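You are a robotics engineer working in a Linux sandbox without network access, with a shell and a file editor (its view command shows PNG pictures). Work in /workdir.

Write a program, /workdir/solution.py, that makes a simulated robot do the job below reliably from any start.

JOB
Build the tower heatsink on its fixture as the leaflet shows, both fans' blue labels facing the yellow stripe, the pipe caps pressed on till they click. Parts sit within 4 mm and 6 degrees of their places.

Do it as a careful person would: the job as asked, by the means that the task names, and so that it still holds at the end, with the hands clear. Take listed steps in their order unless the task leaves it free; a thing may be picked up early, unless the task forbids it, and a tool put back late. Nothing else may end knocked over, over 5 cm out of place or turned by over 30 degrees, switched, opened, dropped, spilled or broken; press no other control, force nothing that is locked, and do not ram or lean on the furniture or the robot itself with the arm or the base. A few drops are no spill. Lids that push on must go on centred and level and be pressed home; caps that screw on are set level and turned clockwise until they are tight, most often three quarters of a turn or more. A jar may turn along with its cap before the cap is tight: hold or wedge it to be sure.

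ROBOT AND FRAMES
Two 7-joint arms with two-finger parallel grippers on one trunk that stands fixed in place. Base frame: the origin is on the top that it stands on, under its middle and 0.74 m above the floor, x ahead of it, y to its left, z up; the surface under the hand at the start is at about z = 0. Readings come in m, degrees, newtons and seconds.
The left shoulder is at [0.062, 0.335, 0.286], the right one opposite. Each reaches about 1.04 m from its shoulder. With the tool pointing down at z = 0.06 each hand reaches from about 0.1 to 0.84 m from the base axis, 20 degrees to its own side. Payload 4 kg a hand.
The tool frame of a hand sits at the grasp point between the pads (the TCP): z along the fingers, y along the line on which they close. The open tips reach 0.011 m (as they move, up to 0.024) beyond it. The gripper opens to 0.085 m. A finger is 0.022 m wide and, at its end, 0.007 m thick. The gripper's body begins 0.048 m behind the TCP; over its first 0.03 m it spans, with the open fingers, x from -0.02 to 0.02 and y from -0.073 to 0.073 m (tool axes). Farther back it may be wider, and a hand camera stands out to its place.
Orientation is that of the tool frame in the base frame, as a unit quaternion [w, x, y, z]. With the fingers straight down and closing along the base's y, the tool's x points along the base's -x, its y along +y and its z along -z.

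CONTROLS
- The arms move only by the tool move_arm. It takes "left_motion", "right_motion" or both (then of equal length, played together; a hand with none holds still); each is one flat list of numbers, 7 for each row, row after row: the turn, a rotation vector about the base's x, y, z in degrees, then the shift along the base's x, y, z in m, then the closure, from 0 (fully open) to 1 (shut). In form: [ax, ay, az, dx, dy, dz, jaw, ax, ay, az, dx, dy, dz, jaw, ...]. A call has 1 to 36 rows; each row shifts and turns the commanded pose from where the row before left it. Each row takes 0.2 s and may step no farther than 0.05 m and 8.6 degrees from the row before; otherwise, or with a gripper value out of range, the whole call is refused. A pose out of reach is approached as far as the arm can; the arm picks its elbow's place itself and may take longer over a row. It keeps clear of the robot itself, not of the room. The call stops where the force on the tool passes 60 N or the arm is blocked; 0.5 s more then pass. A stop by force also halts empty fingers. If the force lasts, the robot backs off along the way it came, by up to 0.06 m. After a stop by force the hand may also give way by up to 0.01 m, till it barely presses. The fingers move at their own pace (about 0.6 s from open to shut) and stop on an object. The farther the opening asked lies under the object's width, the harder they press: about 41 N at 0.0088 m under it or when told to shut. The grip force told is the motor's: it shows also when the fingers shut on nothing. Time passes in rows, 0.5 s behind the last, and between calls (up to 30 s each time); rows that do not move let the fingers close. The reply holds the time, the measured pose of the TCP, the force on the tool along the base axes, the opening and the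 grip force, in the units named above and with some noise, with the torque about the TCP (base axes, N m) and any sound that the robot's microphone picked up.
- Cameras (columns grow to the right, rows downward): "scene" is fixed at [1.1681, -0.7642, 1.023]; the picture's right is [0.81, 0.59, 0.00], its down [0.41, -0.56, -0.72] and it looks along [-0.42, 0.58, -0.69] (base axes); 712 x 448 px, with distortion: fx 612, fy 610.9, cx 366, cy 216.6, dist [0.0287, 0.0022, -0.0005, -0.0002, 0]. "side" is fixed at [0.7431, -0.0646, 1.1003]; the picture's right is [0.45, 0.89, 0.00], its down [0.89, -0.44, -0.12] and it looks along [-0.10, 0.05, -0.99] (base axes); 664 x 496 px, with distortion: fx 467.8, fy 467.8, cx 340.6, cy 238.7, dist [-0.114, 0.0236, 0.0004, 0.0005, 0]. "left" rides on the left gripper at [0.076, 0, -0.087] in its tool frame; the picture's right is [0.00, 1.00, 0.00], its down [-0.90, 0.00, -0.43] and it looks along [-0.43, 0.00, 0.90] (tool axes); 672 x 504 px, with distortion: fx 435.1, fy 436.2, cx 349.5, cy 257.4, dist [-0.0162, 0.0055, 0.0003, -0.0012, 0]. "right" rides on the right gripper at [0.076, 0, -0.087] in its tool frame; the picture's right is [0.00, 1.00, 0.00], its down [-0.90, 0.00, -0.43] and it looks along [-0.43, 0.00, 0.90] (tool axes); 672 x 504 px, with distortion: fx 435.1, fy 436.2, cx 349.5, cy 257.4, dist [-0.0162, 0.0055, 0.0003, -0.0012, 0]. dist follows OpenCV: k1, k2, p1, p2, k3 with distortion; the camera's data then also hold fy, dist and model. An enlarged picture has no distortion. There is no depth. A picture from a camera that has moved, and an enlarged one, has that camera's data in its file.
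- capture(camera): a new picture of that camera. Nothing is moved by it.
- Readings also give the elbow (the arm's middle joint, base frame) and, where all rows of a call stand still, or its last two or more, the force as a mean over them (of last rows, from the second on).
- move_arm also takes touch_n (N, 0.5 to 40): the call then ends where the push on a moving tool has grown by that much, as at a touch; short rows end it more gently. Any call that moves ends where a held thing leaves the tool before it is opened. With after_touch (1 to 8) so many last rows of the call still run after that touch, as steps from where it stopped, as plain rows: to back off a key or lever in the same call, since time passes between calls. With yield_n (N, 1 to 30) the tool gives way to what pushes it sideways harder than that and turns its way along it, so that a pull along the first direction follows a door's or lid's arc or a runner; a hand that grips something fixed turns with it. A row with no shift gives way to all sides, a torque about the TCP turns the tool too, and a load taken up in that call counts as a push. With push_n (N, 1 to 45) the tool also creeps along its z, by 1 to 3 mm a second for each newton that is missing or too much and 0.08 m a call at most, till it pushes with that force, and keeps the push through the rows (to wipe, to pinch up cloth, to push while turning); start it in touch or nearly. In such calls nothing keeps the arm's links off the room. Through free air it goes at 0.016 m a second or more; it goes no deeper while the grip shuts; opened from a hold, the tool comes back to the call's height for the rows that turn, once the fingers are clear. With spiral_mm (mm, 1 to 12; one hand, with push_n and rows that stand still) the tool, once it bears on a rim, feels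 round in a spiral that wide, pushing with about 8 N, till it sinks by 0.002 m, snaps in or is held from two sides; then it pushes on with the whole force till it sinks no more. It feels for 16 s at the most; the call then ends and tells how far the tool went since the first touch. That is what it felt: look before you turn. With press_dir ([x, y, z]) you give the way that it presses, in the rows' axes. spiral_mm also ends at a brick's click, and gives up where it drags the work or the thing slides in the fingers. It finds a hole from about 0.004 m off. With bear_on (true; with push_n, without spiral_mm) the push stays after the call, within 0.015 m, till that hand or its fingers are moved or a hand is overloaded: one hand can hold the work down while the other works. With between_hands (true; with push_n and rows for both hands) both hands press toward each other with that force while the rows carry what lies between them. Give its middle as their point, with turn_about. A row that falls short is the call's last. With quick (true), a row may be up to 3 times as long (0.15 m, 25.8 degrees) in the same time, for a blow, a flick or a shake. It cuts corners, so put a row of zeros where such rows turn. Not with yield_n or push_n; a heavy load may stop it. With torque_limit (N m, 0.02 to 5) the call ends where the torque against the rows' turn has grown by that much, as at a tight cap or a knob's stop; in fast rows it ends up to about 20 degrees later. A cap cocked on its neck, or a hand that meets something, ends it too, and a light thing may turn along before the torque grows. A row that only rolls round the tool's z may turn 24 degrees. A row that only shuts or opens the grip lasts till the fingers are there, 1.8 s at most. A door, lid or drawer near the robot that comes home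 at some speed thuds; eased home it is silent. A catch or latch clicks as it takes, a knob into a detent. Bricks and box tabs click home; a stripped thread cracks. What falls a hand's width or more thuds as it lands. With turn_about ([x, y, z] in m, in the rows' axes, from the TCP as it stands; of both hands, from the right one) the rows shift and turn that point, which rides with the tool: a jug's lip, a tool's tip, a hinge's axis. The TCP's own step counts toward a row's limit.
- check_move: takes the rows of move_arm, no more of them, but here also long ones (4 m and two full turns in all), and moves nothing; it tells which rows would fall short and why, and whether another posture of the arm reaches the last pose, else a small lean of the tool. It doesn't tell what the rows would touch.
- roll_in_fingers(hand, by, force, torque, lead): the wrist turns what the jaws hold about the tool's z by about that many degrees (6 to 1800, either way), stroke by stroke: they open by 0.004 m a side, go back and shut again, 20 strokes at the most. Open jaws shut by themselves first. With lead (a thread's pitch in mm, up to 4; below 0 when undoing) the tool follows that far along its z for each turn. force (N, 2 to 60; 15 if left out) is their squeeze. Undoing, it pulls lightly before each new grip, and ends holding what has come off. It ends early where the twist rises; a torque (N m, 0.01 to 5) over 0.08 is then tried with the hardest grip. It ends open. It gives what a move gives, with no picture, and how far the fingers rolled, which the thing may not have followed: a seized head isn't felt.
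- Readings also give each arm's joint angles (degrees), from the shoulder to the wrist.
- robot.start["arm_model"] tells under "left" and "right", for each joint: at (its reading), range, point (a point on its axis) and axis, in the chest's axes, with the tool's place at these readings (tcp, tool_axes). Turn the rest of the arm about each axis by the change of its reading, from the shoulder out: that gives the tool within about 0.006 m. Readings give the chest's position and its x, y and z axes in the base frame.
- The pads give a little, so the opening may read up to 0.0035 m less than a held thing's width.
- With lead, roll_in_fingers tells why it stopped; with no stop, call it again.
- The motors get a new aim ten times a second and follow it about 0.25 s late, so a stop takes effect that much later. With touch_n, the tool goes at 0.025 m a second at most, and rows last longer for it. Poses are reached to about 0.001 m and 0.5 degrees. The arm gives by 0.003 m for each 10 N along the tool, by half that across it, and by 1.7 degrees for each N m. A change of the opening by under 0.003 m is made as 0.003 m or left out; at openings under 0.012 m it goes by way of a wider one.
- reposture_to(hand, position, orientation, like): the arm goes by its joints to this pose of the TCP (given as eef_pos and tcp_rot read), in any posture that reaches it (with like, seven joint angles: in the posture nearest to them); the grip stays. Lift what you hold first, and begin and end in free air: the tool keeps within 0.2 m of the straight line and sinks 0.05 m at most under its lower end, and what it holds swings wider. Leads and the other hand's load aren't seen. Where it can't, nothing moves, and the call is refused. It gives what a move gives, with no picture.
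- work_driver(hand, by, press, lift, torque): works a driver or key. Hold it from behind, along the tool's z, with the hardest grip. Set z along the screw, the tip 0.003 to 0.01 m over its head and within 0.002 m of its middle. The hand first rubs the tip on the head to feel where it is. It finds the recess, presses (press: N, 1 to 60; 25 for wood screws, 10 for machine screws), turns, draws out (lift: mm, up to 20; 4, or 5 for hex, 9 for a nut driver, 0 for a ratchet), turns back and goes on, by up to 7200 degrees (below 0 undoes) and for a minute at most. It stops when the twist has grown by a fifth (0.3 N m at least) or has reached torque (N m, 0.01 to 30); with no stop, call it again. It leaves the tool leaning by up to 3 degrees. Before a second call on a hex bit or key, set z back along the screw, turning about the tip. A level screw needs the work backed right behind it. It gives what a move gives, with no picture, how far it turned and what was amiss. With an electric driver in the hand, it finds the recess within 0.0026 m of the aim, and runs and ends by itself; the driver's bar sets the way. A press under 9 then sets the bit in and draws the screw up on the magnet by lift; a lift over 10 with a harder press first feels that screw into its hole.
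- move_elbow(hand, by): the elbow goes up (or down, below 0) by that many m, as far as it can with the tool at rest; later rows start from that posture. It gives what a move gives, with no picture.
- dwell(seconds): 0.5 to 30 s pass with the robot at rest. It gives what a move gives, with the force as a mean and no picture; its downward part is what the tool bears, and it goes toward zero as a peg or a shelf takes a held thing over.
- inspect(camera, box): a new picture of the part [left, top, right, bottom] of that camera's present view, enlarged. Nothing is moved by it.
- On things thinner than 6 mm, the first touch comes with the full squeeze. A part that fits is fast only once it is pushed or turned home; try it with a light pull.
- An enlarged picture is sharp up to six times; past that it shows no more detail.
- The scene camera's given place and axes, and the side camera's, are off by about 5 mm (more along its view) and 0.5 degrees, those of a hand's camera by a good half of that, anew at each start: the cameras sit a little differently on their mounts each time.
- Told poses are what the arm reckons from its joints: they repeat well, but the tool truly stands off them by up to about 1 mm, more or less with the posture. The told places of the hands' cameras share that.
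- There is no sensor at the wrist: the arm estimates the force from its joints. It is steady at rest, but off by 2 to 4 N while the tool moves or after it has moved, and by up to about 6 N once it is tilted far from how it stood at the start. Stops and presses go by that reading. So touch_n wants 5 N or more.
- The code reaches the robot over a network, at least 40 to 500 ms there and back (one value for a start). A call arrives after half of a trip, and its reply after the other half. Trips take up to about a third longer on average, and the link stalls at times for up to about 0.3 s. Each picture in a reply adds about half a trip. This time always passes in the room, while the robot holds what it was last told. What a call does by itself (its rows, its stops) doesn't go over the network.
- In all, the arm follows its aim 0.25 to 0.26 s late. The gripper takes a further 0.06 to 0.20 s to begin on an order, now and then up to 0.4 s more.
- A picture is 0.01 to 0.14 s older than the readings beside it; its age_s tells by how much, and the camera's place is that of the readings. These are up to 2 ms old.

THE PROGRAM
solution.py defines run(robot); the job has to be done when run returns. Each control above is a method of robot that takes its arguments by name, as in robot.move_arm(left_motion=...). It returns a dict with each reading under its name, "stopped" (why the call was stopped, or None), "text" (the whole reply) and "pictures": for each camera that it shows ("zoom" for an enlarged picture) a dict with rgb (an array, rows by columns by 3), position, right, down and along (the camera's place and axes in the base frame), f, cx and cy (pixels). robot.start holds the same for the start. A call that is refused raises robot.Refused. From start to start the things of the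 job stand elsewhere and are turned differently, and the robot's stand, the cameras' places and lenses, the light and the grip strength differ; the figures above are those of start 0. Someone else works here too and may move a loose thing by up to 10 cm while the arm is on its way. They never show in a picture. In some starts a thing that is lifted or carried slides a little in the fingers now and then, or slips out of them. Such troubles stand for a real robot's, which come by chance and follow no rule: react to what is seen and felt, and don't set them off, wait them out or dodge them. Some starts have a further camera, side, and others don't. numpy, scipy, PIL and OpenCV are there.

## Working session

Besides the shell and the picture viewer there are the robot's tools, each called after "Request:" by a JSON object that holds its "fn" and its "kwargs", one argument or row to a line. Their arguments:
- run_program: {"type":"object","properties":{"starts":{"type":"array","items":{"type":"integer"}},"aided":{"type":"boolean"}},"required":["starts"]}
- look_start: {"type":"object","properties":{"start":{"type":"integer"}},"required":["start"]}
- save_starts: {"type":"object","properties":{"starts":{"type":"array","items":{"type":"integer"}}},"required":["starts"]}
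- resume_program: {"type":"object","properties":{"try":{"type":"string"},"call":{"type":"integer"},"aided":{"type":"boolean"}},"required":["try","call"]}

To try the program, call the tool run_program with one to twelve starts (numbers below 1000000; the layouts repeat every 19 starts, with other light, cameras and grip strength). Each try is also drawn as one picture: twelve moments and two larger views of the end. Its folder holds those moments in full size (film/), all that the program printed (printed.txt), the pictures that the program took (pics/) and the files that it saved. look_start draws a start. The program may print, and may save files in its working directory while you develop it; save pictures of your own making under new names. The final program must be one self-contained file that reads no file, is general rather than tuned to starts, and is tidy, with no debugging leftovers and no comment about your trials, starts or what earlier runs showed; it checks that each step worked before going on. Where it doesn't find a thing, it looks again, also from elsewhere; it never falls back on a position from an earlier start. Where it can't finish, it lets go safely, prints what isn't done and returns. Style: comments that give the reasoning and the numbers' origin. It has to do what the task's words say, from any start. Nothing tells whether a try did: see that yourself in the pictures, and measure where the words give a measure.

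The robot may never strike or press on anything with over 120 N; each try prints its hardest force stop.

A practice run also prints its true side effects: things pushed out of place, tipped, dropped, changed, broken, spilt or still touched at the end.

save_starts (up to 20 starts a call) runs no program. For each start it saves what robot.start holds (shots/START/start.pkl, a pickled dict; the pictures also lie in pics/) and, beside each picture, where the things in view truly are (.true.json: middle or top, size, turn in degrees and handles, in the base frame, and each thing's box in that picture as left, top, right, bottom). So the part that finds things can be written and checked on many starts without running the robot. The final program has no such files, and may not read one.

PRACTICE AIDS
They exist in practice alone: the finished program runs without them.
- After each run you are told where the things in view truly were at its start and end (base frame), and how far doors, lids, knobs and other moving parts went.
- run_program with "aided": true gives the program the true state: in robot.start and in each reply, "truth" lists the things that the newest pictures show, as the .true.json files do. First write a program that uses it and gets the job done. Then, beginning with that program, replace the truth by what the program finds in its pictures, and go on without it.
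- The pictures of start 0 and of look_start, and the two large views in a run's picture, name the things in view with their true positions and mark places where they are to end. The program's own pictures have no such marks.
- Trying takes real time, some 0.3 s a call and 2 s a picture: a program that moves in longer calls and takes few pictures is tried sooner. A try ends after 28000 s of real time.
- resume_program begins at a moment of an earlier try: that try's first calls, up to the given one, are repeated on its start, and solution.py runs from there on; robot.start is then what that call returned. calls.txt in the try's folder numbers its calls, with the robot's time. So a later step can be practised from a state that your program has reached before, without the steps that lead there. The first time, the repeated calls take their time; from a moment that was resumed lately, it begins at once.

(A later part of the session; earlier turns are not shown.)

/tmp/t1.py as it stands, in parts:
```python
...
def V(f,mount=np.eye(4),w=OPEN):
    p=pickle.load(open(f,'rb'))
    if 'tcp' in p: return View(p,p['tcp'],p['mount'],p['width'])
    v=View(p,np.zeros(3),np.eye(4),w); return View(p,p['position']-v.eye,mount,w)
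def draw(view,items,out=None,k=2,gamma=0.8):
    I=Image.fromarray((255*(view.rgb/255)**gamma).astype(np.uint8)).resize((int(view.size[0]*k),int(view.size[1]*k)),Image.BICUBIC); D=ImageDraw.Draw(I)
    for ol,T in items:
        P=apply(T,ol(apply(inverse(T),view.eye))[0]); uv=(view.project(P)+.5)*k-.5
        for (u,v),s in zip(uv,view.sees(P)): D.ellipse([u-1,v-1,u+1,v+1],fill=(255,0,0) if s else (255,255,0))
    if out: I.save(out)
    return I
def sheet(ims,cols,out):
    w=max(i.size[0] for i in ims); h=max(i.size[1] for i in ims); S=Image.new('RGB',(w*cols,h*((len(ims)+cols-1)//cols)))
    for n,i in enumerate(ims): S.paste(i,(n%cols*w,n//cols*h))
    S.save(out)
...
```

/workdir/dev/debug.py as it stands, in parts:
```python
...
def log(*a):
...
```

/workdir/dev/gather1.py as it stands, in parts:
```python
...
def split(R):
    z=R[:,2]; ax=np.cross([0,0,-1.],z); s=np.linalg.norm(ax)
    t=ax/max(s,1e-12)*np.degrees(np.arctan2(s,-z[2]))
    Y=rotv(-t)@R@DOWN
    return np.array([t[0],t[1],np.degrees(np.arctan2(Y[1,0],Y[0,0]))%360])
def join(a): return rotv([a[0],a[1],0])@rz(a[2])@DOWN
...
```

View /tmp/m.png

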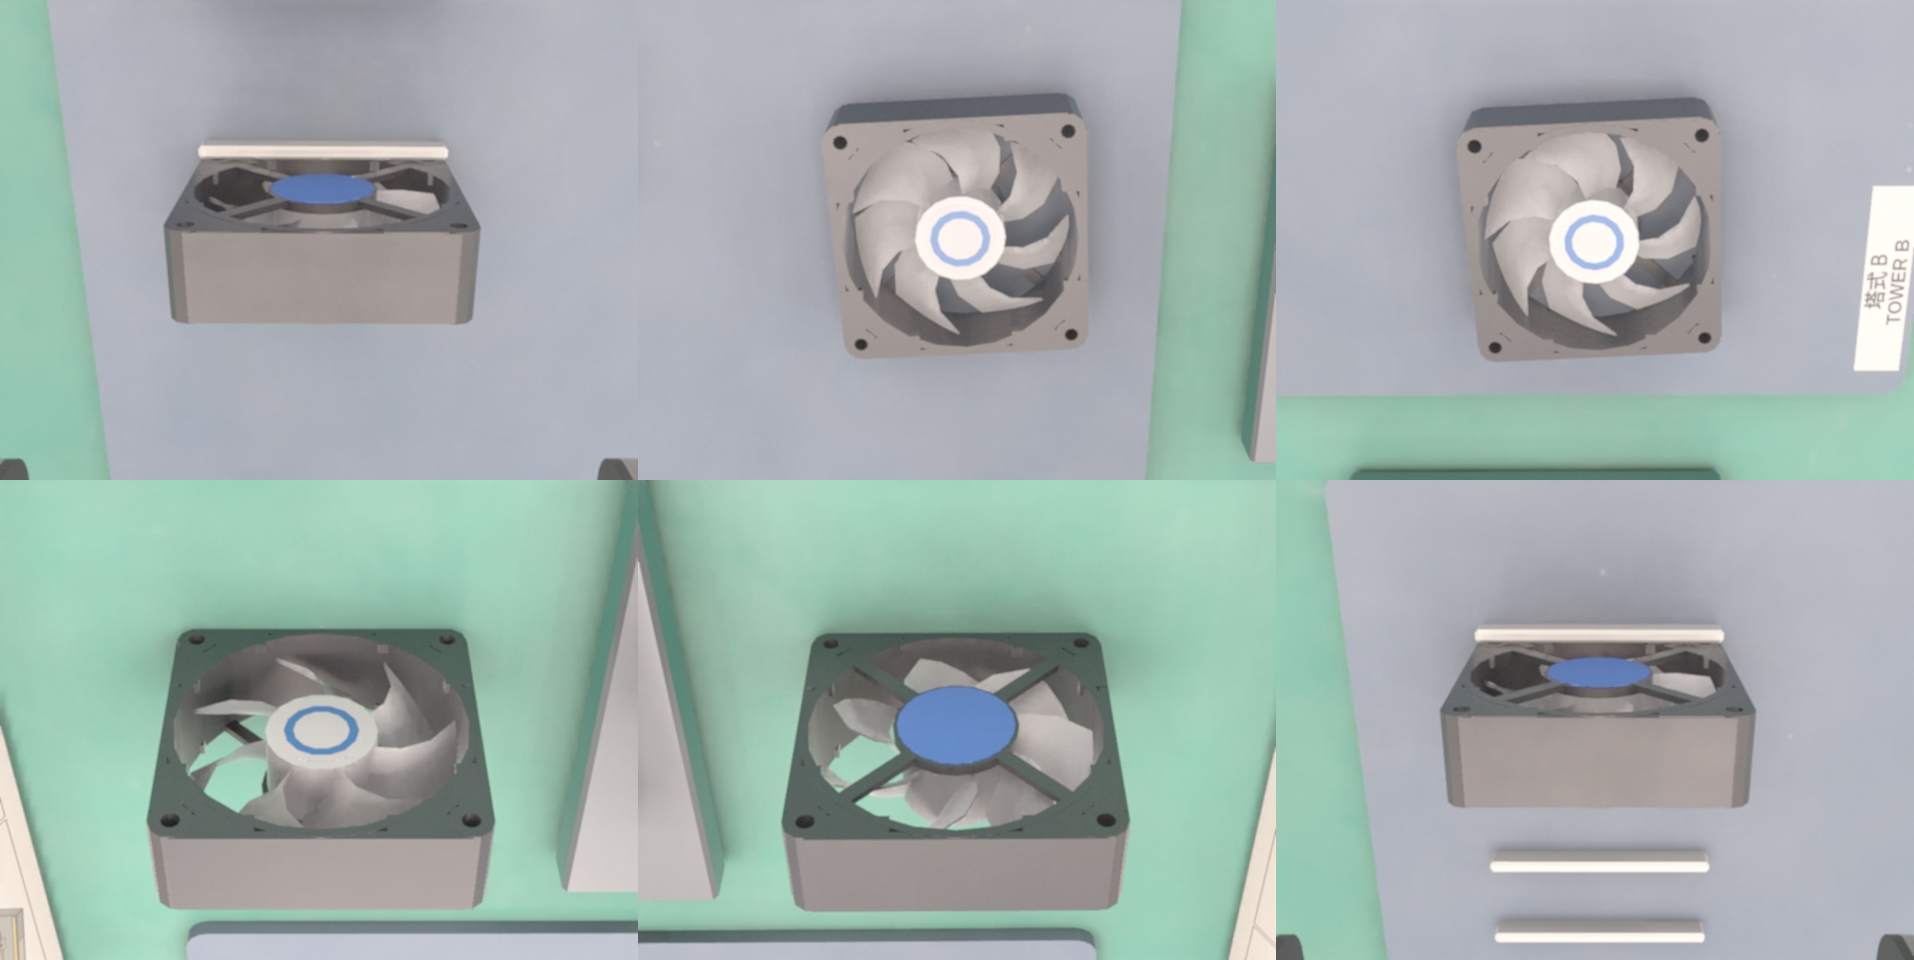

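```bash
cd /workdir; grep -v "^      mv" runs/047_start127/log.txt | cut -c1-170 | head -90
```

```text
cal left 6 [ 0.9  0.1  4.8 -0.  -0.   0.2] [500.4 -49.7  18.7   0.    0.    0.1] 0.096
cal right 6 [ 1.1 -2.5  0.5  0.1 -0.2  0. ] [500.2 -49.8  18.2   0.    0.    0.1] 0.108
---- base block [0, 0, 0] 103.8
survey base block [19. 42.] [ 510.8 -225.3   29.9   -0.    -0.     0.3] q 0.62/0.21
survey base block [19. 42.] [ 511.  -246.7   29.7   -0.     0.    -0.5] q 0.60/0.00
survey base block [19. 42.] [ 510.8 -268.7   29.8   -0.     0.    -0.3] q 0.54/0.00
survey base block [19. 42.] [ 395.5 -260.6   30.1    0.    -0.     1.2] q 0.53/0.00
close base block [ 510.8 -218.7   29.9   -0.    -0.     1.3] q 0.37/0.08 #15
askew base block False [ 510.8 -225.3   29.9   -0.    -0.     0.3] 3 [ 510.6 -222.6   16.8   -0.1    0.5    0.1] q 0.49/0.16 #18
survey base block [12. 42.] [ 432.2 -241.3   44.2    0.    -0.     0.1] q 0.98/1.00
survey base block [12. 42.] [ 380.9 -402.4   44.    -0.    -0.     0.5] q 0.62/0.64
survey base block [12. 42.] [ 380.8 -388.4   44.     0.     0.     0.5] q 0.62/0.64
survey base block [12. 42.] [ 408.2 -251.4   44.    -0.    -0.     0.1] q 0.57/0.27
survey base block [19. 42.] [ 510.7 -215.5   30.     0.     0.     0.3] q 0.67/0.79
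survey base block [19. 42.] [ 473.4 -215.6   29.9    0.    -0.     0.2] q 0.61/0.64
survey base block [19. 42.] [ 511.5 -241.    30.    -0.     0.     0.2] q 0.60/0.33
survey base block [19. 42.] [ 518.1 -365.5   30.    -0.     0.    -0.3] q 0.57/0.39
survey base block [12. 42.] [ 523.1 -135.4   56.    -0.    -0.    90. ] q 0.50/0.00
survey base block [12. 42.] [ 480.1 -135.5   56.     0.     0.    90. ] q 0.50/0.00
survey base block [12. 42.] [ 552.6 -105.9   56.     0.    -0.     0. ] q 0.50/0.00
survey base block [12. 42.] [ 450.8 -105.9   56.     0.     0.    -0.3] q 0.50/0.00
survey base block [19. 42.] [ 524.7 -121.5   42.    -0.    -0.    90.1] q 0.53/0.07
survey base block [19. 42.] [ 478.3 -121.6   42.    -0.    -0.    90. ] q 0.52/0.07
survey base block [19. 42.] [ 514.1 -121.6   42.1    0.     0.    90.1] q 0.51/0.09
survey base block [19. 42.] [455.4 -98.5  42.    0.    0.   -0.3] q 0.52/0.06
sift base block [19. 42.] [ 510.8 -268.7   29.8   -0.     0.    -0.3] [ 510.9 -266.6   18.     3.3   -3.3    0.1] q 0.54/0.17 #19
sift base block [19. 42.] [ 395.5 -260.6   30.1    0.    -0.     1.2] [ 395.9 -239.8   32.8    2.4   -3.4   -0.9] q 0.24/0.00 #20
sift base block [19. 42.] [ 395.4 -216.8   30.     0.     0.     0.5] [ 401.2 -223.5   53.6   -7.3    7.1    1.5] q 0.40/0.00 #21
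sift base block [19. 42.] [ 585.2 -244.8   29.8   -0.     0.     0.2] [ 584.8 -245.3   35.9   -1.1   -1.1   -0.1] q 0.71/0.46 #22
sift base block [12. 42.] [ 432.2 -241.3   44.2    0.    -0.     0.1] [ 435.  -246.8   57.3   -5.4    2.8    1. ] q 0.99/1.00 #23
sift base block [12. 42.] [ 380.9 -402.4   44.    -0.    -0.     0.5] [ 390.4 -396.1   71.6    2.1    1.5   -0.5] q 0.46/0.00 #24
sift base block [12. 42.] [ 408.2 -251.4   44.    -0.    -0.     0.1] [ 431.7 -242.8   32.4   -2.3   -2.8    0.6] q 0.98/0.97 #25
sift base block [12. 42.] [ 517.5 -365.8   44.    -0.    -0.     0.1] [ 517.8 -367.1   65.    -1.8   -1.3    0.1] q 0.56/0.12 #26
sift base block [12. 42.] [ 591.9 -247.1   44.     0.    -0.    -0. ] [ 593.  -245.1   33.5    3.5    8.9    1.3] q 0.79/1.00 #27
sift base block [19. 42.] [ 510.7 -215.5   30.     0.     0.     0.3] [ 510.7 -219.1   30.8   16.2   11.4    2.7] q 0.55/0.33 #28
sift base block [19. 42.] [ 473.4 -215.6   29.9    0.    -0.     0.2] [ 474.3 -223.6   41.2   19.9  -13.9   -2.9] q 0.52/0.24 #29
sift base block [19. 42.] [ 518.1 -365.5   30.    -0.     0.    -0.3] [ 521.2 -365.5   14.3    2.8  -36.3   -0.7] q 0.73/0.93 #30
sift base block [19. 42.] [ 518.  -432.4   29.9    0.    -0.     0.2] [ 518.7 -426.8   39.6  -14.7   22.9   -4.1] q 0.58/0.58 #31
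sift base block [19. 42.] [ 511.5 -254.8   29.9   -0.    -0.     0.3] [ 510.7 -266.7   22.     2.2   -8.6   -0. ] q 0.65/0.67 #32
sift base block [12. 42.] [ 523.1 -135.4   56.    -0.    -0.    90. ] [ 523.6 -130.5   47.6   -2.2    1.2   89.8] q 0.56/0.24 #33
sift base block [12. 42.] [ 480.1 -135.5   56.     0.     0.    90. ] [ 476.9 -126.8   40.3   -2.6   -1.1   89. ] q 0.58/0.30 #34
sift base block [19. 42.] [ 524.7 -121.5   42.    -0.    -0.    90.1] [ 526.5 -111.6   24.    -0.9    0.2   90. ] q 0.63/0.39 #35
sift base block [19. 42.] [ 478.3 -121.6   42.    -0.    -0.    90. ] [ 476.9 -120.8   33.6  -13.3   18.5   91.6] q 0.58/0.33 #36
askew base block True [ 432.2 -241.3   44.2    0.    -0.     0.1] 3 [ 428.9 -242.3   25.7   -0.5   10.4    0.2] q 0.52/0.41 #39
askew base block True [ 408.2 -251.4   44.    -0.    -0.     0.1] 3 [ 429.8 -241.1   26.    -1.4   -9.     0.6] q 0.50/0.36 #42
askew base block True [ 591.9 -247.1   44.     0.    -0.    -0. ] 3 [ 592.8 -244.    30.8   -0.9    1.6    0.1] q 0.50/0.01 #45
askew base block True [ 518.1 -365.5   30.    -0.     0.    -0.3] 3 [ 520.3 -365.3   17.7    1.1  -34.8   -0.8] q 0.46/0.25 #48
survey base block [19. 42.] [ 518.5 -359.5   30.3   -0.     0.     0. ] q 0.53/0.21
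survey base block [19. 42.] [508.3 112.3  29.9  -0.   -0.   -1.2] q 0.56/0.07
survey base block [19. 42.] [580.6 112.7  30.   -0.   -0.   -1.2] q 0.51/0.07
survey base block [19. 42.] [ 395.  -239.8   30.1   -0.     0.    -0. ] q 0.50/0.00
survey base block [12. 42.] [ 436.5 -238.3   43.9    0.    -0.     0.2] q 0.75/1.00
survey base block [12. 42.] [ 592.8 -242.1   44.1   -0.     0.    -0.2] q 0.75/1.00
survey base block [12. 42.] [ 578.6 -242.1   44.1   -0.    -0.     0.2] q 0.72/0.89
survey base block [12. 42.] [617.   94.3  44.   -0.    0.   -1.3] q 0.67/0.72
survey base block [19. 42.] [649.4 105.8  30.3  -0.   -0.   -0. ] q 0.63/0.81
survey base block [19. 42.] [649.4  88.5  30.2   0.   -0.   -0. ] q 0.50/0.13
survey base block [19. 42.] [ 650.9 -385.4   29.9    0.    -0.    -1.3] q 0.42/0.07
survey base block [19. 42.] [ 650.9 -375.2   29.9    0.     0.    -1.5] q 0.41/0.07
survey base block [12. 42.] [456.5 -92.   56.    0.    0.    0.3] q 0.67/1.00
survey base block [12. 42.] [ 486.1 -121.5   56.     0.     0.    90. ] q 0.58/0.30
survey base block [12. 42.] [ 518.  -121.5   56.     0.     0.    89.9] q 0.58/0.30
survey base block [12. 42.] [ 527.9 -121.5   56.    -0.     0.    89.9] q 0.58/0.30
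survey base block [19. 42.] [459.2 -89.4  42.    0.    0.    0.3] q 0.69/1.00
survey base block [19. 42.] [516.6  -2.1  42.    0.    0.   90.5] q 0.68/1.00
survey base block [19. 42.] [527.5  -2.   42.   -0.   -0.   90.5] q 0.68/1.00
survey base block [19. 42.] [ 517.3 -112.4   42.     0.     0.    89.9] q 0.52/0.09
survey base block [19. 42.] [ 517.3 -112.4   42.     0.     0.    89.9] q 0.26/0.00
survey base block [19. 42.] [ 482.3 -112.4   42.     0.    -0.    90.1] q 0.26/0.00
sift base block [19. 42.] [508.3 112.3  29.9  -0.   -0.   -1.2] [507.5 117.   22.7  -0.3   1.1   0.2] q 0.59/0.00 #50
sift base block [19. 42.] [ 518.5 -359.5   30.3   -0.     0.     0. ] [ 517.8 -359.1   32.4   -2.1    6.5    0.3] q 0.33/0.17 #51
sift base block [19. 42.] [580.6 112.7  30.   -0.   -0.   -1.2] [580.9 111.   31.5  -1.5   0.1   0.1] q 0.53/0.07 #52
sift base block [19. 42.] [ 395.  -239.8   30.1   -0.     0.    -0. ] [ 403.  -238.    50.2   11.6   22.    -2.6] q 0.44/0.00 #53
sift base block [19. 42.] [436.4 133.7  30.   -0.   -0.    0.1] [442.  120.6  46.   -4.1  14.5  -0.2] q 0.27/0.00 #54
sift base block [12. 42.] [ 436.5 -238.3   43.9    0.    -0.     0.2] [ 432.2 -238.5   37.5    1.8    8.9   -0.3] q 0.70/0.78 #55
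sift base block [12. 42.] [ 592.8 -242.1   44.1   -0.     0.    -0.2] [ 593.2 -243.4   33.5   -7.4    8.9   -1.3] q 0.72/0.89 #56
sift base block [12. 42.] [ 366.6 -238.5   44.     0.     0.     1.5] [ 363.7 -238.6   38.3    2.2   13.2   -0.6] q 0.89/1.00 #57
sift base block [12. 42.] [617.   94.3  44.   -0.    0.   -1.3] [617.3  91.5  29.1  -6.2  -2.6  -0.8] q 0.65/0.67 #58
sift base block [12. 42.] [ 526.7 -422.1   43.9    0.    -0.     0.4] [ 526.5 -412.4   46.7  -23.4  -13.8    4.7] q 0.56/0.33 #59
sift base block [19. 42.] [649.4 105.8  30.3  -0.   -0.   -0. ] [652.2 111.9  20.8  -0.1  -2.4   0.1] q 0.67/1.00 #60
sift base block [19. 42.] [ 650.9 -385.4   29.9    0.    -0.    -1.3] [ 652.6 -362.2   22.6   -2.4    0.4   -0.4] q 0.50/0.00 #61
sift base block [19. 42.] [ 650.7 -279.1   29.9    0.     0.     1.2] [ 652.9 -279.    20.2   -4.8   -2.6   -0.8] q 0.50/0.00 #62
sift base block [19. 42.] [ 654.6 -331.8   29.9   -0.     0.    -0.7] [ 648.9 -340.8   46.4   -1.3   -4.5   -0.1] q 0.50/0.00 #63
sift base block [12. 42.] [456.5 -92.   56.    0.    0.    0.3] [450.8 -89.9  38.3  -2.2   6.    0.7] q 0.67/1.00 #64
sift base block [12. 42.] [ 486.1 -121.5   56.     0.     0.    90. ] [ 484.  -121.    50.6   -0.6    1.2   90.2] q 0.50/0.00 #65
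sift base block [19. 42.] [459.2 -89.4  42.    0.    0.    0.3] [458.8 -89.9  44.5   2.3  -5.4  -0.7] q 0.67/1.00 #66
sift base block [19. 42.] [516.6  -2.1  42.    0.    0.   90.5] [516.3   2.7  37.5  -9.6   9.4  89.8] q 0.76/1.00 #67
askew base block True [ 366.6 -238.5   44.     0.     0.     1.5] 3 [ 360.6 -238.4   35.9    1.1    0.8   -0.4] q 0.61/0.62 #70
askew base block True [516.6  -2.1  42.    0.    0.   90.5] 3 [526.9   9.8  17.5  -1.1   0.1  89.8] q 0.56/0.25 #73
askew base block True [ 592.8 -242.1   44.1   -0.     0.    -0.2] 3 [ 578.1 -244.    30.6    0.7   -4.    -0. ] q 0.41/0.04 #76
```

```bash
cd /workdir; grep -v "^      mv" runs/047_start127/log.txt | cut -c1-170 | awk '/^---- pipe cap/{f=1} f' | head -90
```

```text
---- pipe cap [0, 33, 0] 1061.4
survey pipe cap [8. 8.] [ 502.3 -219.3   27.     0.     0.     0. ] q 0.52/0.60
survey pipe cap [8. 8.] [ 585.4 -378.3   27.     0.     0.     0. ] q 0.57/0.30
survey pipe cap [8. 8.] [ 519.9 -220.1   27.     0.     0.     0. ] q 0.52/0.40
survey pipe cap [8. 8.] [ 501.7 -272.9   27.     0.     0.     0. ] q 0.50/0.40
survey pipe cap [ 7.8 10.5] [ 585.5 -423.3   13.8   -0.    -0.   120.8] q 0.55/0.44
survey pipe cap [ 7.8 10.5] [ 583.3 -382.5   13.8   -0.    -0.   118.6] q 0.54/0.38
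survey pipe cap [ 7.8 10.5] [ 584.7 -341.3   13.8    0.     0.   123. ] q 0.47/0.55
survey pipe cap [ 7.8 10.5] [ 621.1 -409.4   13.8   -0.    -0.    90.7] q 0.53/0.03
survey pipe cap [8. 8.] [ 586.3 -378.6   27.     0.     0.     0. ] q 0.50/0.00
survey pipe cap [8. 8.] [ 586.7 -418.6   27.     0.     0.     0. ] q 0.50/0.00
survey pipe cap [8. 8.] [ 586.6 -458.5   27.     0.     0.     0. ] q 0.50/0.00
survey pipe cap [8. 8.] [ 586.4 -338.8   27.     0.     0.     0. ] q 0.50/0.00
survey pipe cap [ 7.8 10.5] [ 526.5 -123.7   25.8   -0.    -0.    92.9] q 0.48/0.29
survey pipe cap [ 7.8 10.5] [ 464.3 -124.1   25.8    0.     0.    90.9] q 0.48/0.29
survey pipe cap [ 7.8 10.5] [ 441.8 -117.2   25.7   -0.     0.     3.2] q 0.47/0.23
survey pipe cap [ 7.8 10.5] [ 549.6 -100.3   25.8   -0.    -0.     0.6] q 0.37/0.11
survey pipe cap [8. 8.] [ 562.9 -130.7   39.     0.     0.     0. ] q 0.38/0.10
survey pipe cap [8. 8.] [ 443.1 -132.    39.     0.     0.     0. ] q 0.47/0.50
sift pipe cap [8. 8.] [ 585.4 -378.3   27.     0.     0.     0. ] [ 583.4 -377.9   40.7    0.     0.     0. ] q 1.00/1.00 #149
sift pipe cap [8. 8.] [ 587.4 -418.5   27.     0.     0.     0. ] [ 582.2 -415.3   47.2    0.     0.     0. ] q 0.80/0.80 #150
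sift pipe cap [8. 8.] [ 502.3 -219.3   27.     0.     0.     0. ] [ 502.6 -218.1   33.8    0.     0.     0. ] q 0.20/0.10 #151
sift pipe cap [8. 8.] [ 519.9 -220.1   27.     0.     0.     0. ] [ 521.1 -216.7   13.1    0.     0.     0. ] q 0.45/0.50 #152
sift pipe cap [8. 8.] [ 501.7 -272.9   27.     0.     0.     0. ] [ 501.8 -274.7   34.8    0.     0.     0. ] q 0.17/0.10 #153
sift pipe cap [ 7.8 10.5] [ 585.5 -423.3   13.8   -0.    -0.   120.8] [ 585.3 -421.2   12.7   -6.6  -12.7  106.1] q 0.28/0.11 #154
sift pipe cap [ 7.8 10.5] [ 583.3 -382.5   13.8   -0.    -0.   118.6] [ 583.8 -382.1   23.3   -9.   -13.8  105.1] q 0.29/0.24 #155
sift pipe cap [ 7.8 10.5] [ 621.1 -409.4   13.8   -0.    -0.    90.7] [ 633.2 -414.7  -14.4   12.4  -11.   -88.9] q 0.59/0.12 #156
sift pipe cap [ 7.8 10.5] [ 514.6 -470.6   13.8   -0.    -0.    90.2] [ 526.9 -472.1    8.7    1.2   -1.4  -89.7] q 0.43/0.00 #157
sift pipe cap [ 7.8 10.5] [ 584.7 -341.3   13.8    0.     0.   123. ] [ 585.5 -340.4   12.1   -7.2  -12.5  131.8] q 0.32/0.28 #158
sift pipe cap [8. 8.] [ 586.3 -378.6   27.     0.     0.     0. ] [ 594.  -382.8  -13.4    0.     0.     0. ] q 0.34/0.00 #159
sift pipe cap [8. 8.] [ 586.7 -418.6   27.     0.     0.     0. ] [ 593.8 -426.   -11.1    0.     0.     0. ] q 0.35/0.00 #160
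sift pipe cap [8. 8.] [ 586.6 -458.5   27.     0.     0.     0. ] [ 591.  -465.2    3.1    0.     0.     0. ] q 0.29/0.00 #161
sift pipe cap [8. 8.] [ 586.4 -338.8   27.     0.     0.     0. ] [ 590.9 -339.4    2.1    0.     0.     0. ] q 0.38/0.00 #162
sift pipe cap [ 7.8 10.5] [ 526.5 -123.7   25.8   -0.    -0.    92.9] [ 529.4 -112.6   63.4   -6.1    4.7  -86.1] q 0.50/0.29 #163
sift pipe cap [ 7.8 10.5] [ 464.3 -124.1   25.8    0.     0.    90.9] [ 441.2 -115.2    6.    -2.7    3.   -87.4] q 0.48/0.06 #164
sift pipe cap [8. 8.] [ 443.1 -132.    39.     0.     0.     0. ] [ 439.1 -127.4    4.7    0.     0.     0. ] q 0.58/0.75 #165
askew pipe cap False [ 585.4 -378.3   27.     0.     0.     0. ] 3 [ 585.4 -379.8   26.4    0.     0.     0. ] q 0.80/0.80 #168
askew pipe cap False [ 587.4 -418.5   27.     0.     0.     0. ] 3 [ 585.6 -419.8   26.8    0.     0.     0. ] q 0.98/1.00 #171
close pipe cap [ 585.8 -419.8   26.8    0.     0.     0. ] q 1.00/1.00 #172
held pipe cap [ 0.   0.5 -0.3  0.   0.5  0. ] q 0.93/0.88 #173
entry False 5.3 [ 0.8 -0.1  0.1]
seat True 0.8 [ 0.9 -0.2  0.3] [ 0.4  1.2  0.8 -0.1  0.3  0.1]
on cap 0.5 0
press 0.3 [-0.8 -0.5  7. ] [0. 0. 0.] 0
press -0.1 [-1.3 -0.8 10.4] [ 0.1 -0.2 -0. ] 0
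press -0.3 [-1.  -1.1 14.7] [ 0.9  0.  -0. ] 0
press -0.4 [-0.7 -1.1 16.8] [ 0.2  0.4 -0. ] 0
press -1.7 [-0.8 -1.4 19.8] [ 0.2  0.4 -0. ] 1
seated pipe cap [0.4 0.3 0.  0.  0.  0. ] q 0.75/0.90 #174
---- pipe cap [0, 11, 0] 1199.3
survey pipe cap [8. 8.] [ 520.2 -273.6   27.     0.     0.     0. ] q 0.62/0.30
survey pipe cap [8. 8.] [ 511.7 -469.1   27.     0.     0.     0. ] q 0.47/0.40
survey pipe cap [8. 8.] [ 531.2 -329.6   27.     0.     0.     0. ] q 0.45/0.40
survey pipe cap [8. 8.] [ 530.7 -469.1   27.     0.     0.     0. ] q 0.45/0.40
close pipe cap [ 522.7 -268.5   27.     0.     0.     0. ] q 0.35/0.20 #176
askew pipe cap False [ 520.2 -273.6   27.     0.     0.     0. ] 3 [ 520.7 -272.    13.3    0.     0.     0. ] q 0.15/0.07 #179
survey pipe cap [ 7.8 10.5] [ 584.  -381.4   13.8    0.     0.   106.7] q 0.53/0.53
survey pipe cap [ 7.8 10.5] [ 584.3 -459.8   13.8   -0.    -0.    59.7] q 0.48/0.50
survey pipe cap [ 7.8 10.5] [ 550.8 -100.8   13.9   -0.     0.   179.9] q 0.45/0.22
survey pipe cap [ 7.8 10.5] [ 527.3 -330.3   13.8   -0.    -0.    90.9] q 0.47/0.08
survey pipe cap [8. 8.] [ 499.8 -276.2   27.     0.     0.     0. ] q 0.70/0.40
survey pipe cap [8. 8.] [ 586.3 -459.1   27.     0.     0.     0. ] q 0.50/0.00
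survey pipe cap [8. 8.] [ 586.4 -379.2   27.     0.     0.     0. ] q 0.50/0.00
survey pipe cap [8. 8.] [ 586.3 -339.3   27.     0.     0.     0. ] q 0.50/0.00
survey pipe cap [ 7.8 10.5] [ 530.9 -124.5   25.8    0.     0.    95. ] q 0.50/0.35
survey pipe cap [ 7.8 10.5] [ 462.9 -122.9   25.8    0.     0.    86.7] q 0.42/0.29
survey pipe cap [ 7.8 10.5] [ 441.5 -119.2   25.7   -0.    -0.     0.9] q 0.42/0.15
survey pipe cap [ 7.8 10.5] [ 510.1 -124.8   25.8    0.     0.    90.7] q 0.38/0.18
survey pipe cap [8. 8.] [ 562.7 -130.7   39.     0.     0.     0. ] q 0.34/0.10
sift pipe cap [8. 8.] [ 586.3 -458.    27.     0.     0.     0. ] [ 583.2 -455.4   41.4    0.     0.     0. ] q 1.00/1.00 #180
sift pipe cap [8. 8.] [ 587.3 -379.2   27.     0.     0.     0. ] [ 583.  -378.1   42.     0.     0.     0. ] q 1.00/1.00 #181
sift pipe cap [8. 8.] [ 586.3 -337.9   27.     0.     0.     0. ] [ 580.5 -339.7   53.7    0.     0.     0. ] q 0.57/0.50 #182
sift pipe cap [8. 8.] [ 511.7 -469.1   27.     0.     0.     0. ] [ 522.  -467.8   -8.5    0.     0.     0. ] q 0.17/0.00 #183
sift pipe cap [8. 8.] [ 531.2 -329.6   27.     0.     0.     0. ] [ 520.9 -338.2  -17.9    0.     0.     0. ] q 0.17/0.00 #184
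sift pipe cap [ 7.8 10.5] [ 584.  -381.4   13.8    0.     0.   106.7] [ 582.4 -378.4   22.1   -8.1   -8.    85.7] q 0.32/0.31 #185
sift pipe cap [ 7.8 10.5] [ 584.3 -459.8   13.8   -0.    -0.    59.7] [ 587.4 -465.5   -4.4  -11.7   -7.1   62.4] q 0.34/0.29 #186
sift pipe cap [ 7.8 10.5] [ 527.3 -330.3   13.8   -0.    -0.    90.9] [ 514.4 -332.1   25.2   -2.9   -2.4   89.6] q 0.48/0.24 #187
sift pipe cap [ 7.8 10.5] [ 527.2 -471.3   13.8    0.     0.    89.5] [ 516.8 -474.7    1.8   -2.6   -2.9   91.2] q 0.48/0.00 #188
sift pipe cap [ 7.8 10.5] [ 550.8 -100.8   13.9   -0.     0.   179.9] [550.6 -87.1  12.5   0.2  19.9 177.2] q 0.48/0.28 #189
sift pipe cap [8. 8.] [ 499.8 -276.2   27.     0.     0.     0. ] [ 499.7 -274.2   13.6    0.     0.     0. ] q 0.31/0.00 #190
sift pipe cap [8. 8.] [ 586.3 -459.1   27.     0.     0.     0. ] [ 592.  -467.4   -2.3    0.     0.     0. ] q 0.34/0.00 #191
sift pipe cap [8. 8.] [ 586.4 -379.2   27.     0.     0.     0. ] [ 591.3 -382.5   -2.7    0.     0.     0. ] q 0.38/0.00 #192
sift pipe cap [8. 8.] [ 586.3 -339.3   27.     0.     0.     0. ] [ 589.7 -339.9    6.4    0.     0.     0. ] q 0.35/0.00 #193
sift pipe cap [ 7.8 10.5] [ 530.9 -124.5   25.8    0.     0.    95. ] [ 542.8 -105.6   52.     3.1   -3.3  -89.9] q 0.52/0.00 #194
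sift pipe cap [ 7.8 10.5] [ 441.5 -119.2   25.7   -0.    -0.     0.9] [ 440.  -119.2   18.8    0.6  -35.7  175.6] q 0.54/0.00 #195
askew pipe cap False [ 586.3 -458.    27.     0.     0.     0. ] 3 [ 585.6 -459.9   26.9    0.     0.     0. ] q 0.91/0.90 #198
close pipe cap [ 585.8 -459.8   26.9    0.     0.     0. ] q 1.00/1.00 #199
held pipe cap [ 0.   0.6 -0.4  0.   0.2  0. ] q 1.00/1.00 #200
entry False 6.0 [ 0.1 -0.6  0.9]
seat True 1.0 [0.4 0.3 1.9] [0.4 0.3 1.  0.  0.  0.3]
```

```bash
cd /workdir; python3 - <<'E'
exec(open('/tmp/t1.py').read())
ims=[]
for n in (14,22,148,149):
    try:
        v=V(f'runs/047_start127/v{n:03d}.pkl'); ims.append(draw(v,[],k=1.3,gamma=1)); print(v.grey)
    except Exception as e: print(e)
sheet(ims,2,'/tmp/m.png')
E
```

```text
186.0
155.0
182.0
144.0
```

View /tmp/m.png

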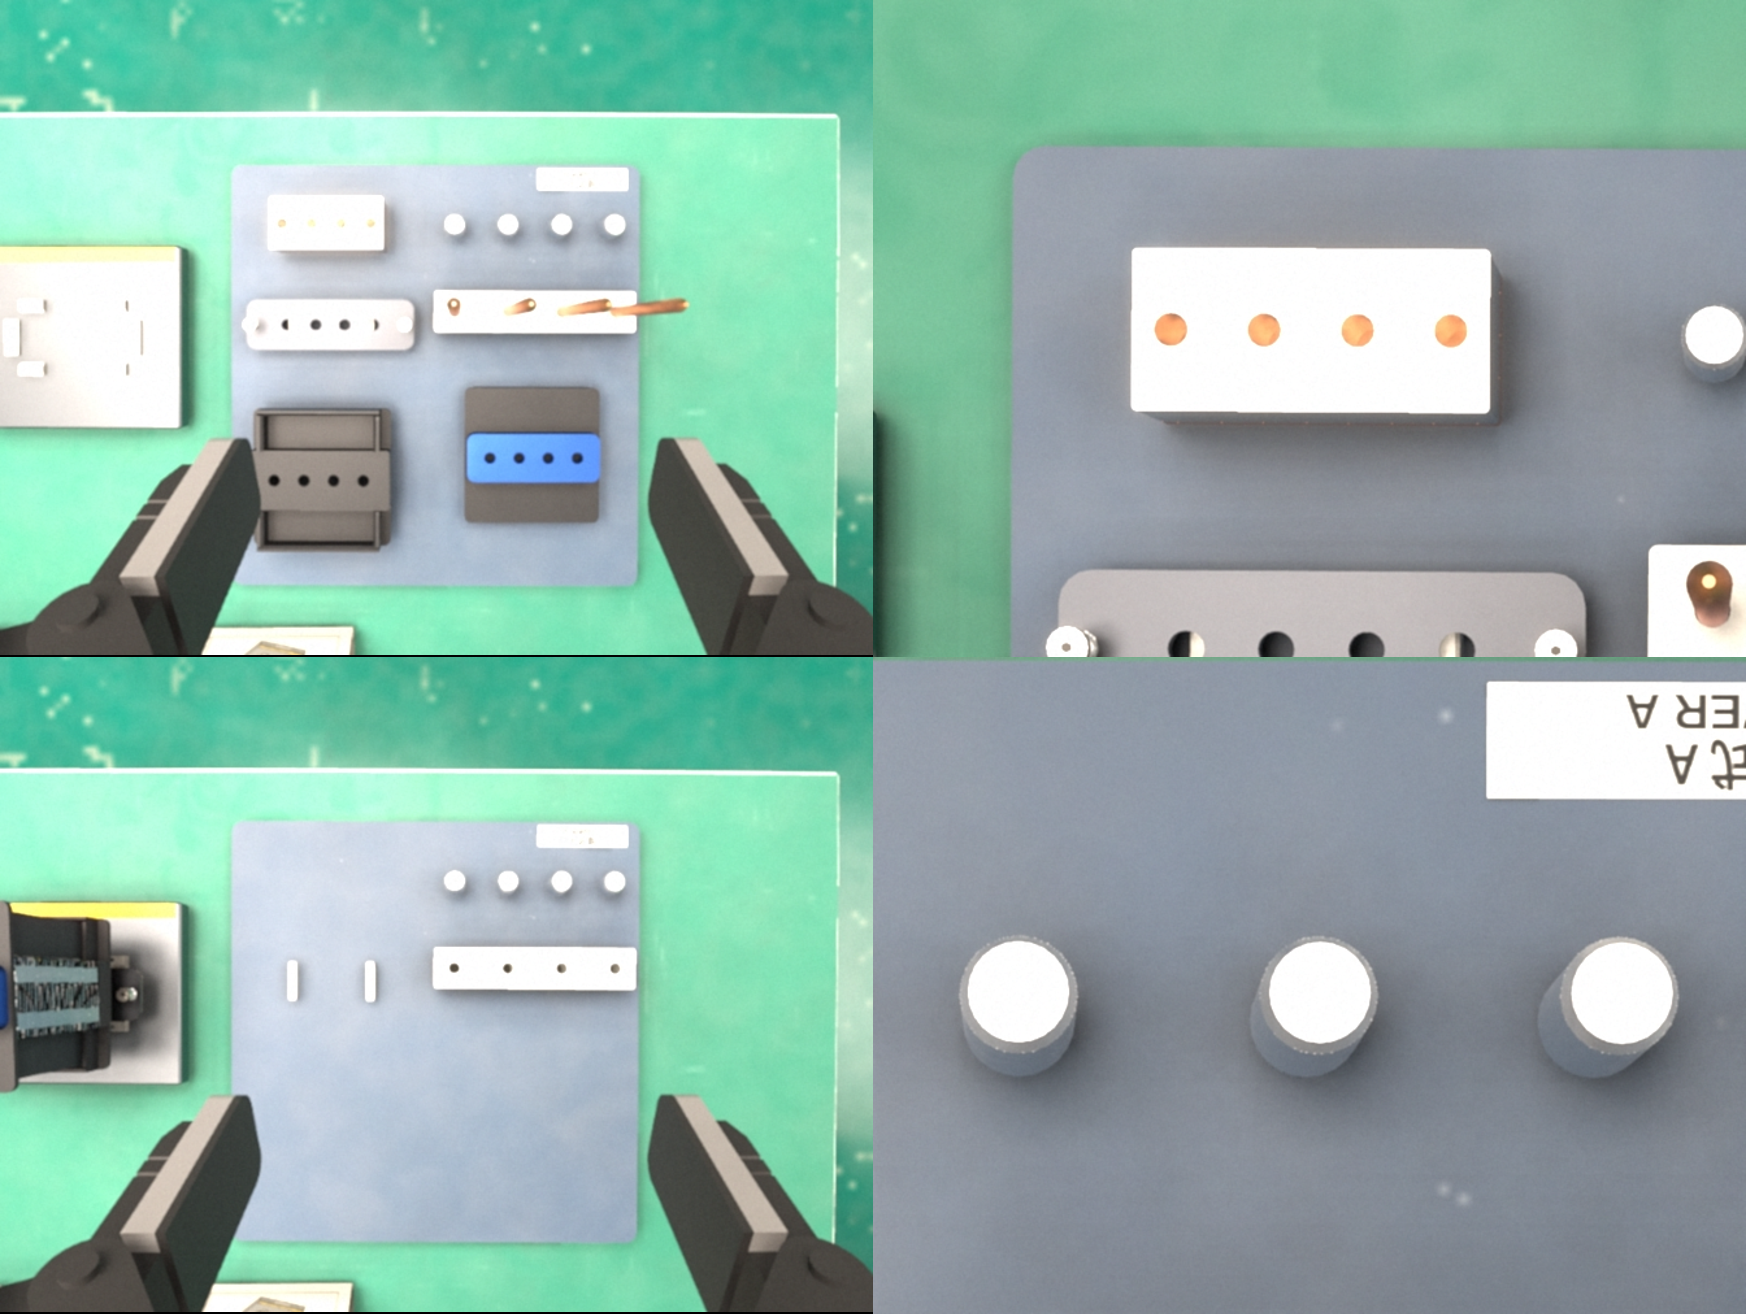

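```bash
cd /workdir; grep -v "^      mv" runs/047_start127/log.txt | grep -v "^sift\|^press\|^entry" | awk '/^survey/{if ($NF=="") next; split($NF,a,"/"); if (a[1]<0.62) next} {print}' | cut -c1-150 | sed -n 22,90p
```

```text
survey base block [19. 42.] [516.6  -2.1  42.    0.    0.   90.5] q 0.68/1.00
survey base block [19. 42.] [527.5  -2.   42.   -0.   -0.   90.5] q 0.68/1.00
askew base block True [ 366.6 -238.5   44.     0.     0.     1.5] 3 [ 360.6 -238.4   35.9    1.1    0.8   -0.4] q 0.61/0.62 #70
askew base block True [516.6  -2.1  42.    0.    0.   90.5] 3 [526.9   9.8  17.5  -1.1   0.1  89.8] q 0.56/0.25 #73
askew base block True [ 592.8 -242.1   44.1   -0.     0.    -0.2] 3 [ 578.1 -244.    30.6    0.7   -4.    -0. ] q 0.41/0.04 #76
askew base block True [649.4 105.8  30.3  -0.   -0.   -0. ] 3 [660.7 119.7  12.3  -0.   12.7   0.1] q 0.34/0.02 #79
survey base block [19. 42.] [ 586.  -243.2   30.9   -0.    -0.     0.1] q 1.00/1.00
close base block [ 585.5 -244.6   30.1    0.    -0.    -0. ] q 1.00/1.00 #81
close base block [ 585.8 -244.6   30.7   -0.    -0.     0. ] q 0.94/1.00 #82
held base block [-0.1  0.5  0.4  0.1  0.   0.1] q 0.90/0.71 #83
seat True 0.1 [ 0.8  1.4 -1.5] [-0.  -0.1  0.1  0.1  0.4 -0.3]
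seated base block [-0.2  0.4  1.   0.1  0.1 -0.1] q 1.00/1.00 #84
---- heat pipe [0, 33, 0] 415.6
survey heat pipe [4. 4.] [ 520.7 -459.1  158.     0.     0.     0. ] q 0.96/0.94
survey heat pipe [4. 4.] [ 520.5 -379.4  158.     0.     0.     0. ] q 0.90/0.82
survey heat pipe [4. 4.] [ 520.4 -419.   158.     0.     0.     0. ] q 0.82/0.75
survey heat pipe [4. 4.] [ 520.3 -340.1  158.     0.     0.     0. ] q 0.63/0.64
close heat pipe [ 521.  -459.4  158.     0.     0.     0. ] q 1.00/1.00 #86
close heat pipe [ 520.9 -459.7  158.     0.     0.     0. ] q 0.96/1.00 #87
held heat pipe [ 0.   0.6 -0.1  0.2  0.  -0. ] q 0.88/0.68 #88
seat True -0.4 [0.  1.1 0.3] [ 0.   0.3 -0.4 -0.2 -0.1  0.2]
seated heat pipe [0.7 0.4 0.  0.  0.  0. ] q 0.94/0.89 #89
---- heat pipe [0, 11, 0] 462.1
close heat pipe [ 520.6 -379.6  158.     0.     0.     0. ] q 0.98/1.00 #90
close heat pipe [ 520.7 -379.9  158.     0.     0.     0. ] q 0.89/0.89 #91
held heat pipe [-0.   0.6 -0.6  0.2  0.  -0. ] q 0.94/0.89 #92
seat True 0.3 [-0.1 -1.   0.8] [-0.1  0.1  0.3  0.1 -0.1 -0. ]
seated heat pipe [0.5 0.2 0.  0.  0.  0. ] q 0.90/0.94 #93
---- heat pipe [0, -11, 0] 499.4
close heat pipe [ 520.6 -419.7  158.     0.     0.     0. ] q 1.00/1.00 #94
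close heat pipe [ 520.7 -419.4  158.     0.     0.     0. ] q 0.98/1.00 #95
held heat pipe [-0.   0.5  0.   0.3  0.   0. ] q 0.93/0.95 #96
seat True -0.3 [ 0.9 -1.7  1.1] [ 0.5 -0.2 -0.3  0.   0.3 -0. ]
seated heat pipe [0.2 0.  0.  0.  0.  0. ] q 0.96/1.00 #97
---- heat pipe [0, -33, 0] 537.9
close heat pipe [ 520.7 -339.5  158.     0.     0.     0. ] q 0.91/0.89 #98
close heat pipe [ 520.7 -339.6  158.     0.     0.     0. ] q 0.90/0.89 #99
held heat pipe [-0.   0.6 -0.1  0.2 -0.  -0. ] q 0.91/0.84 #100
seat True 0.2 [-0.3 -0.8  2.2] [ 0.2  0.1  0.2  0.2  0.1 -0. ]
seated heat pipe [0.5 0.4 0.  0.  0.  0. ] q 1.00/1.00 #101
---- spring bracket [0, 0, 0] 574.0
survey spring bracket [19. 64.] [ 511.  -243.9   16.8    0.     0.     0.1] q 0.68/0.08
close spring bracket [ 510.4 -245.1   17.2    0.     0.     0.2] q 0.75/0.33 #103
close spring bracket [ 510.7 -244.9   17.3    0.1    0.     0.2] q 0.75/0.38 #104
held spring bracket [ 0.3  0.2 -0.  -0.  -0.1 -0.6] q 0.69/0.50 #105
seat True 0.1 [ 0.1 -1.1  2.3] [-0.  -0.3  0.1 -0.   0.1 -0. ]
seated spring bracket [-0.7 -0.4 -0.7  0.  -0.2 -0. ] q 0.48/0.21 #106
seated spring bracket [-0.3 -0.3  0.2 -0.1 -0.3  0. ] q 0.65/0.62 #107
---- fan cradle [0, 0, 0] 637.5
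survey fan cradle [52. 52.] [ 396.  -239.4   32.6   -0.    -0.     0.1] q 1.00/1.00
survey fan cradle [52. 52.] [ 396.  -217.4   32.8    0.    -0.     0.1] q 0.86/0.74
survey fan cradle [52. 52.] [ 395.9 -195.4   32.9   -0.    -0.     0.3] q 0.79/0.48
survey fan cradle [52. 52.] [ 396.  -261.3   32.6   -0.    -0.     0.1] q 0.70/0.31
close fan cradle [ 395.2 -240.    33.1    0.    -0.     0.2] q 1.00/1.00 #109
close fan cradle [ 395.5 -240.1   33.2    0.     0.     0.2] q 0.98/1.00 #110
held fan cradle [0.  0.6 0.  0.2 0.1 0. ] q 0.99/0.96 #111
seat True 0.0 [ 0.9 -2.5  0. ] [-0.3  0.2  0.   0.2  0.2  0.1]
seated fan cradle [-0.7  0.3 -0.5  0.1  0.3  0.2] q 0.95/0.94 #112
---- fin pack [0, 0, 0] 691.2
survey fin pack [22. 52.] [360.  140.4  20.3  -0.   -0.    0. ] q 1.00/1.00
survey fin pack [22. 52.] [385.7 300.3  19.7   0.   -0.    0. ] q 0.99/1.00
survey fin pack [22. 52.] [434.  140.5  20.5  -0.    0.    0. ] q 0.98/1.00
survey fin pack [22. 52.] [507.8 140.5  20.3  -0.   -0.    0.2] q 0.96/1.00
close fin pack [359.1 140.   20.4  -0.1  -0.    0.1] q 1.00/1.00 #114
close fin pack [359.3 140.2  20.2  -0.1  -0.    0.1] q 1.00/1.00 #115
held fin pack [ 0.1 -0.1  0.  -0.   0.   0.2] q 1.00/1.00 #116
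seat True 0.7 [ 0.7 -0.6 -0.7] [ 0.2 -0.1  0.7 -0.2 -0.4 -0.2]
seated fin pack [-0.5  0.  -0.9 -0.  -0.1  0. ] q 0.90/1.00 #117
---- fin pack [0, 0, 14] 749.6
```

```bash
cd /workdir; cat > /tmp/margins.py <<'E'
import re,glob,sys,collections,numpy as np
D=collections.defaultdict(list)
for f in sorted(sum((glob.glob(f'/workdir/runs/{p}_start*/log.txt') for p in sys.argv[1:]),[])):
    first=False
    for l in open(f):
        if l.startswith('----'): first=True
        m=re.match(r'(close|held|seated|survey) ([a-z ]+?) \[.* q ([\d.]+)/([\d.]+)',l)
        if m:
            if m[1]=='survey':
                if not first: continue
                first=False
            D[m[1],m[2]].append((float(m[3]),float(m[4]),f.split('/')[-2]))
for k in sorted(D):
    v=sorted(D[k]); print(k,len(v),'med %.2f'%np.median([x[0] for x in v]),' '.join(f"{a}/{b}@{c[-3:]}" for a,b,c in v[:7]))
E
python3 /tmp/margins.py 044 047
```

```text
('close', 'base block') 59 med 1.00 0.08/0.0@133 0.09/0.0@112 0.28/0.07@112 0.37/0.08@127 0.54/0.0@133 0.75/1.0@119 0.75/1.0@119
('close', 'fan') 94 med 0.95 0.84/0.5@130 0.84/0.62@123 0.84/0.63@126 0.87/0.75@114 0.88/0.63@117 0.89/0.67@116 0.89/0.78@131
('close', 'fan cradle') 48 med 1.00 0.21/0.05@123 0.98/1.0@127 0.98/1.0@128 0.99/0.98@112 0.99/0.98@129 0.99/0.98@131 0.99/0.98@132
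('close', 'fin pack') 245 med 1.00 0.04/0.0@126 0.06/0.0@111 0.07/0.0@121 0.11/0.0@129 1.0/1.0@111 1.0/1.0@111 1.0/1.0@111
('close', 'heat pipe') 186 med 0.96 0.75/0.98@134 0.8/0.56@132 0.82/0.56@131 0.84/0.67@112 0.84/0.67@113 0.84/0.89@130 0.87/0.67@131
('close', 'pipe cap') 191 med 1.00 0.03/0.0@124 0.07/0.0@117 0.12/0.0@111 0.17/0.0@111 0.2/0.2@111 0.3/0.1@127 0.33/0.1@111
('close', 'spring bracket') 46 med 0.90 0.75/0.33@127 0.75/0.38@127 0.85/0.58@111 0.88/0.62@117 0.88/0.67@113 0.88/0.67@115 0.88/0.75@113
('close', 'top cover') 46 med 1.00 0.57/0.0@111 1.0/1.0@111 1.0/1.0@112 1.0/1.0@112 1.0/1.0@113 1.0/1.0@113 1.0/1.0@114
('held', 'base block') 23 med 0.99 0.9/0.71@127 0.97/0.91@112 0.97/0.95@131 0.97/1.0@129 0.98/0.93@111 0.98/0.93@117 0.98/0.95@114
('held', 'fan') 47 med 0.89 0.75/0.25@113 0.81/0.76@115 0.82/0.4@120 0.82/0.8@123 0.83/0.62@122 0.84/0.72@118 0.84/0.75@130
('held', 'fan cradle') 23 med 1.00 0.99/0.94@129 0.99/0.96@123 0.99/0.96@127 0.99/0.96@134 0.99/0.97@113 0.99/0.97@132 0.99/1.0@114
('held', 'fin pack') 115 med 1.00 0.98/1.0@120 0.98/1.0@122 0.98/1.0@128 0.99/0.96@113 0.99/0.96@123 0.99/0.96@124 0.99/0.96@127
('held', 'heat pipe') 93 med 0.98 0.88/0.68@127 0.91/0.84@127 0.92/0.78@123 0.92/0.8@131 0.92/0.83@113 0.92/1.0@115 0.93/0.89@124
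('held', 'pipe cap') 91 med 1.00 0.84/0.7@113 0.91/0.9@130 0.92/1.0@131 0.93/0.86@111 0.93/0.88@111 0.93/0.88@127 0.97/1.0@133
('held', 'spring bracket') 23 med 0.82 0.69/0.5@127 0.75/0.6@111 0.77/0.5@128 0.79/0.5@117 0.79/0.62@131 0.8/0.5@114 0.8/0.5@120
('held', 'top cover') 23 med 1.00 0.99/1.0@113 0.99/1.0@117 0.99/1.0@134 1.0/1.0@111 1.0/1.0@112 1.0/1.0@114 1.0/1.0@115
('seated', 'base block') 26 med 1.00 0.29/0.06@119 0.33/0.0@119 0.4/0.42@119 0.88/1.0@114 0.97/0.93@125 0.98/1.0@120 0.98/1.0@124
('seated', 'fan') 49 med 0.88 0.27/0.0@130 0.32/0.0@130 0.38/0.0@130 0.73/0.93@125 0.73/0.93@130 0.74/0.59@123 0.75/1.0@112
('seated', 'fan cradle') 23 med 0.94 0.88/0.75@113 0.89/0.81@122 0.9/0.75@124 0.91/0.81@125 0.92/0.75@111 0.92/0.81@129 0.92/0.88@121
('seated', 'fin pack') 115 med 0.94 0.82/0.65@126 0.85/0.76@115 0.87/0.76@114 0.87/0.82@121 0.87/0.82@127 0.87/0.82@129 0.87/0.88@129
('seated', 'heat pipe') 98 med 0.96 0.12/0.0@123 0.12/0.0@134 0.12/0.0@134 0.13/0.12@123 0.19/0.06@134 0.26/0.12@123 0.76/0.78@133
('seated', 'pipe cap') 91 med 1.00 0.75/0.9@127 0.8/0.9@127 0.82/0.7@127 1.0/1.0@111 1.0/1.0@111 1.0/1.0@111 1.0/1.0@112
('seated', 'spring bracket') 24 med 0.76 0.48/0.21@127 0.65/0.62@127 0.66/0.38@112 0.67/0.38@132 0.67/0.59@131 0.7/0.67@113 0.72/0.54@117
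('seated', 'top cover') 23 med 0.97 0.92/1.0@115 0.92/1.0@121 0.92/1.0@122 0.92/1.0@132 0.94/1.0@113 0.94/1.0@117 0.94/1.0@124
('survey', 'base block') 24 med 0.97 0.62/0.21@127 0.73/0.54@118 0.75/0.67@120 0.8/0.62@111 0.82/0.67@116 0.84/0.79@119 0.86/0.75@113
('survey', 'fan') 26 med 0.96 0.69/0.31@130 0.69/0.34@123 0.71/0.38@120 0.73/0.93@134 0.87/0.8@130 0.9/0.93@132 0.94/0.93@111
('survey', 'fan cradle') 23 med 0.92 0.88/0.96@115 0.89/0.96@113 0.9/0.96@112 0.9/0.96@120 0.9/0.96@132 0.9/0.96@133 0.91/0.96@116
('survey', 'fin pack') 29 med 1.00 0.99/1.0@111 0.99/1.0@111 0.99/1.0@121 1.0/1.0@112 1.0/1.0@113 1.0/1.0@114 1.0/1.0@115
('survey', 'heat pipe') 30 med 1.00 0.62/0.85@122 0.72/0.56@134 0.8/1.0@121 0.92/0.92@132 0.93/1.0@123 0.94/0.88@121 0.96/0.94@127
('survey', 'pipe cap') 30 med 1.00 0.52/0.6@127 0.62/0.3@127 0.62/0.4@127 0.62/0.7@127 0.68/0.6@111 0.68/0.6@111 0.7/0.9@113
('survey', 'spring bracket') 23 med 0.91 0.68/0.08@127 0.82/0.5@113 0.85/0.62@111 0.88/0.5@124 0.88/0.67@117 0.89/0.71@134 0.9/0.62@132
('survey', 'top cover') 23 med 1.00 0.63/0.22@111 1.0/1.0@112 1.0/1.0@113 1.0/1.0@114 1.0/1.0@115 1.0/1.0@116 1.0/1.0@117
```

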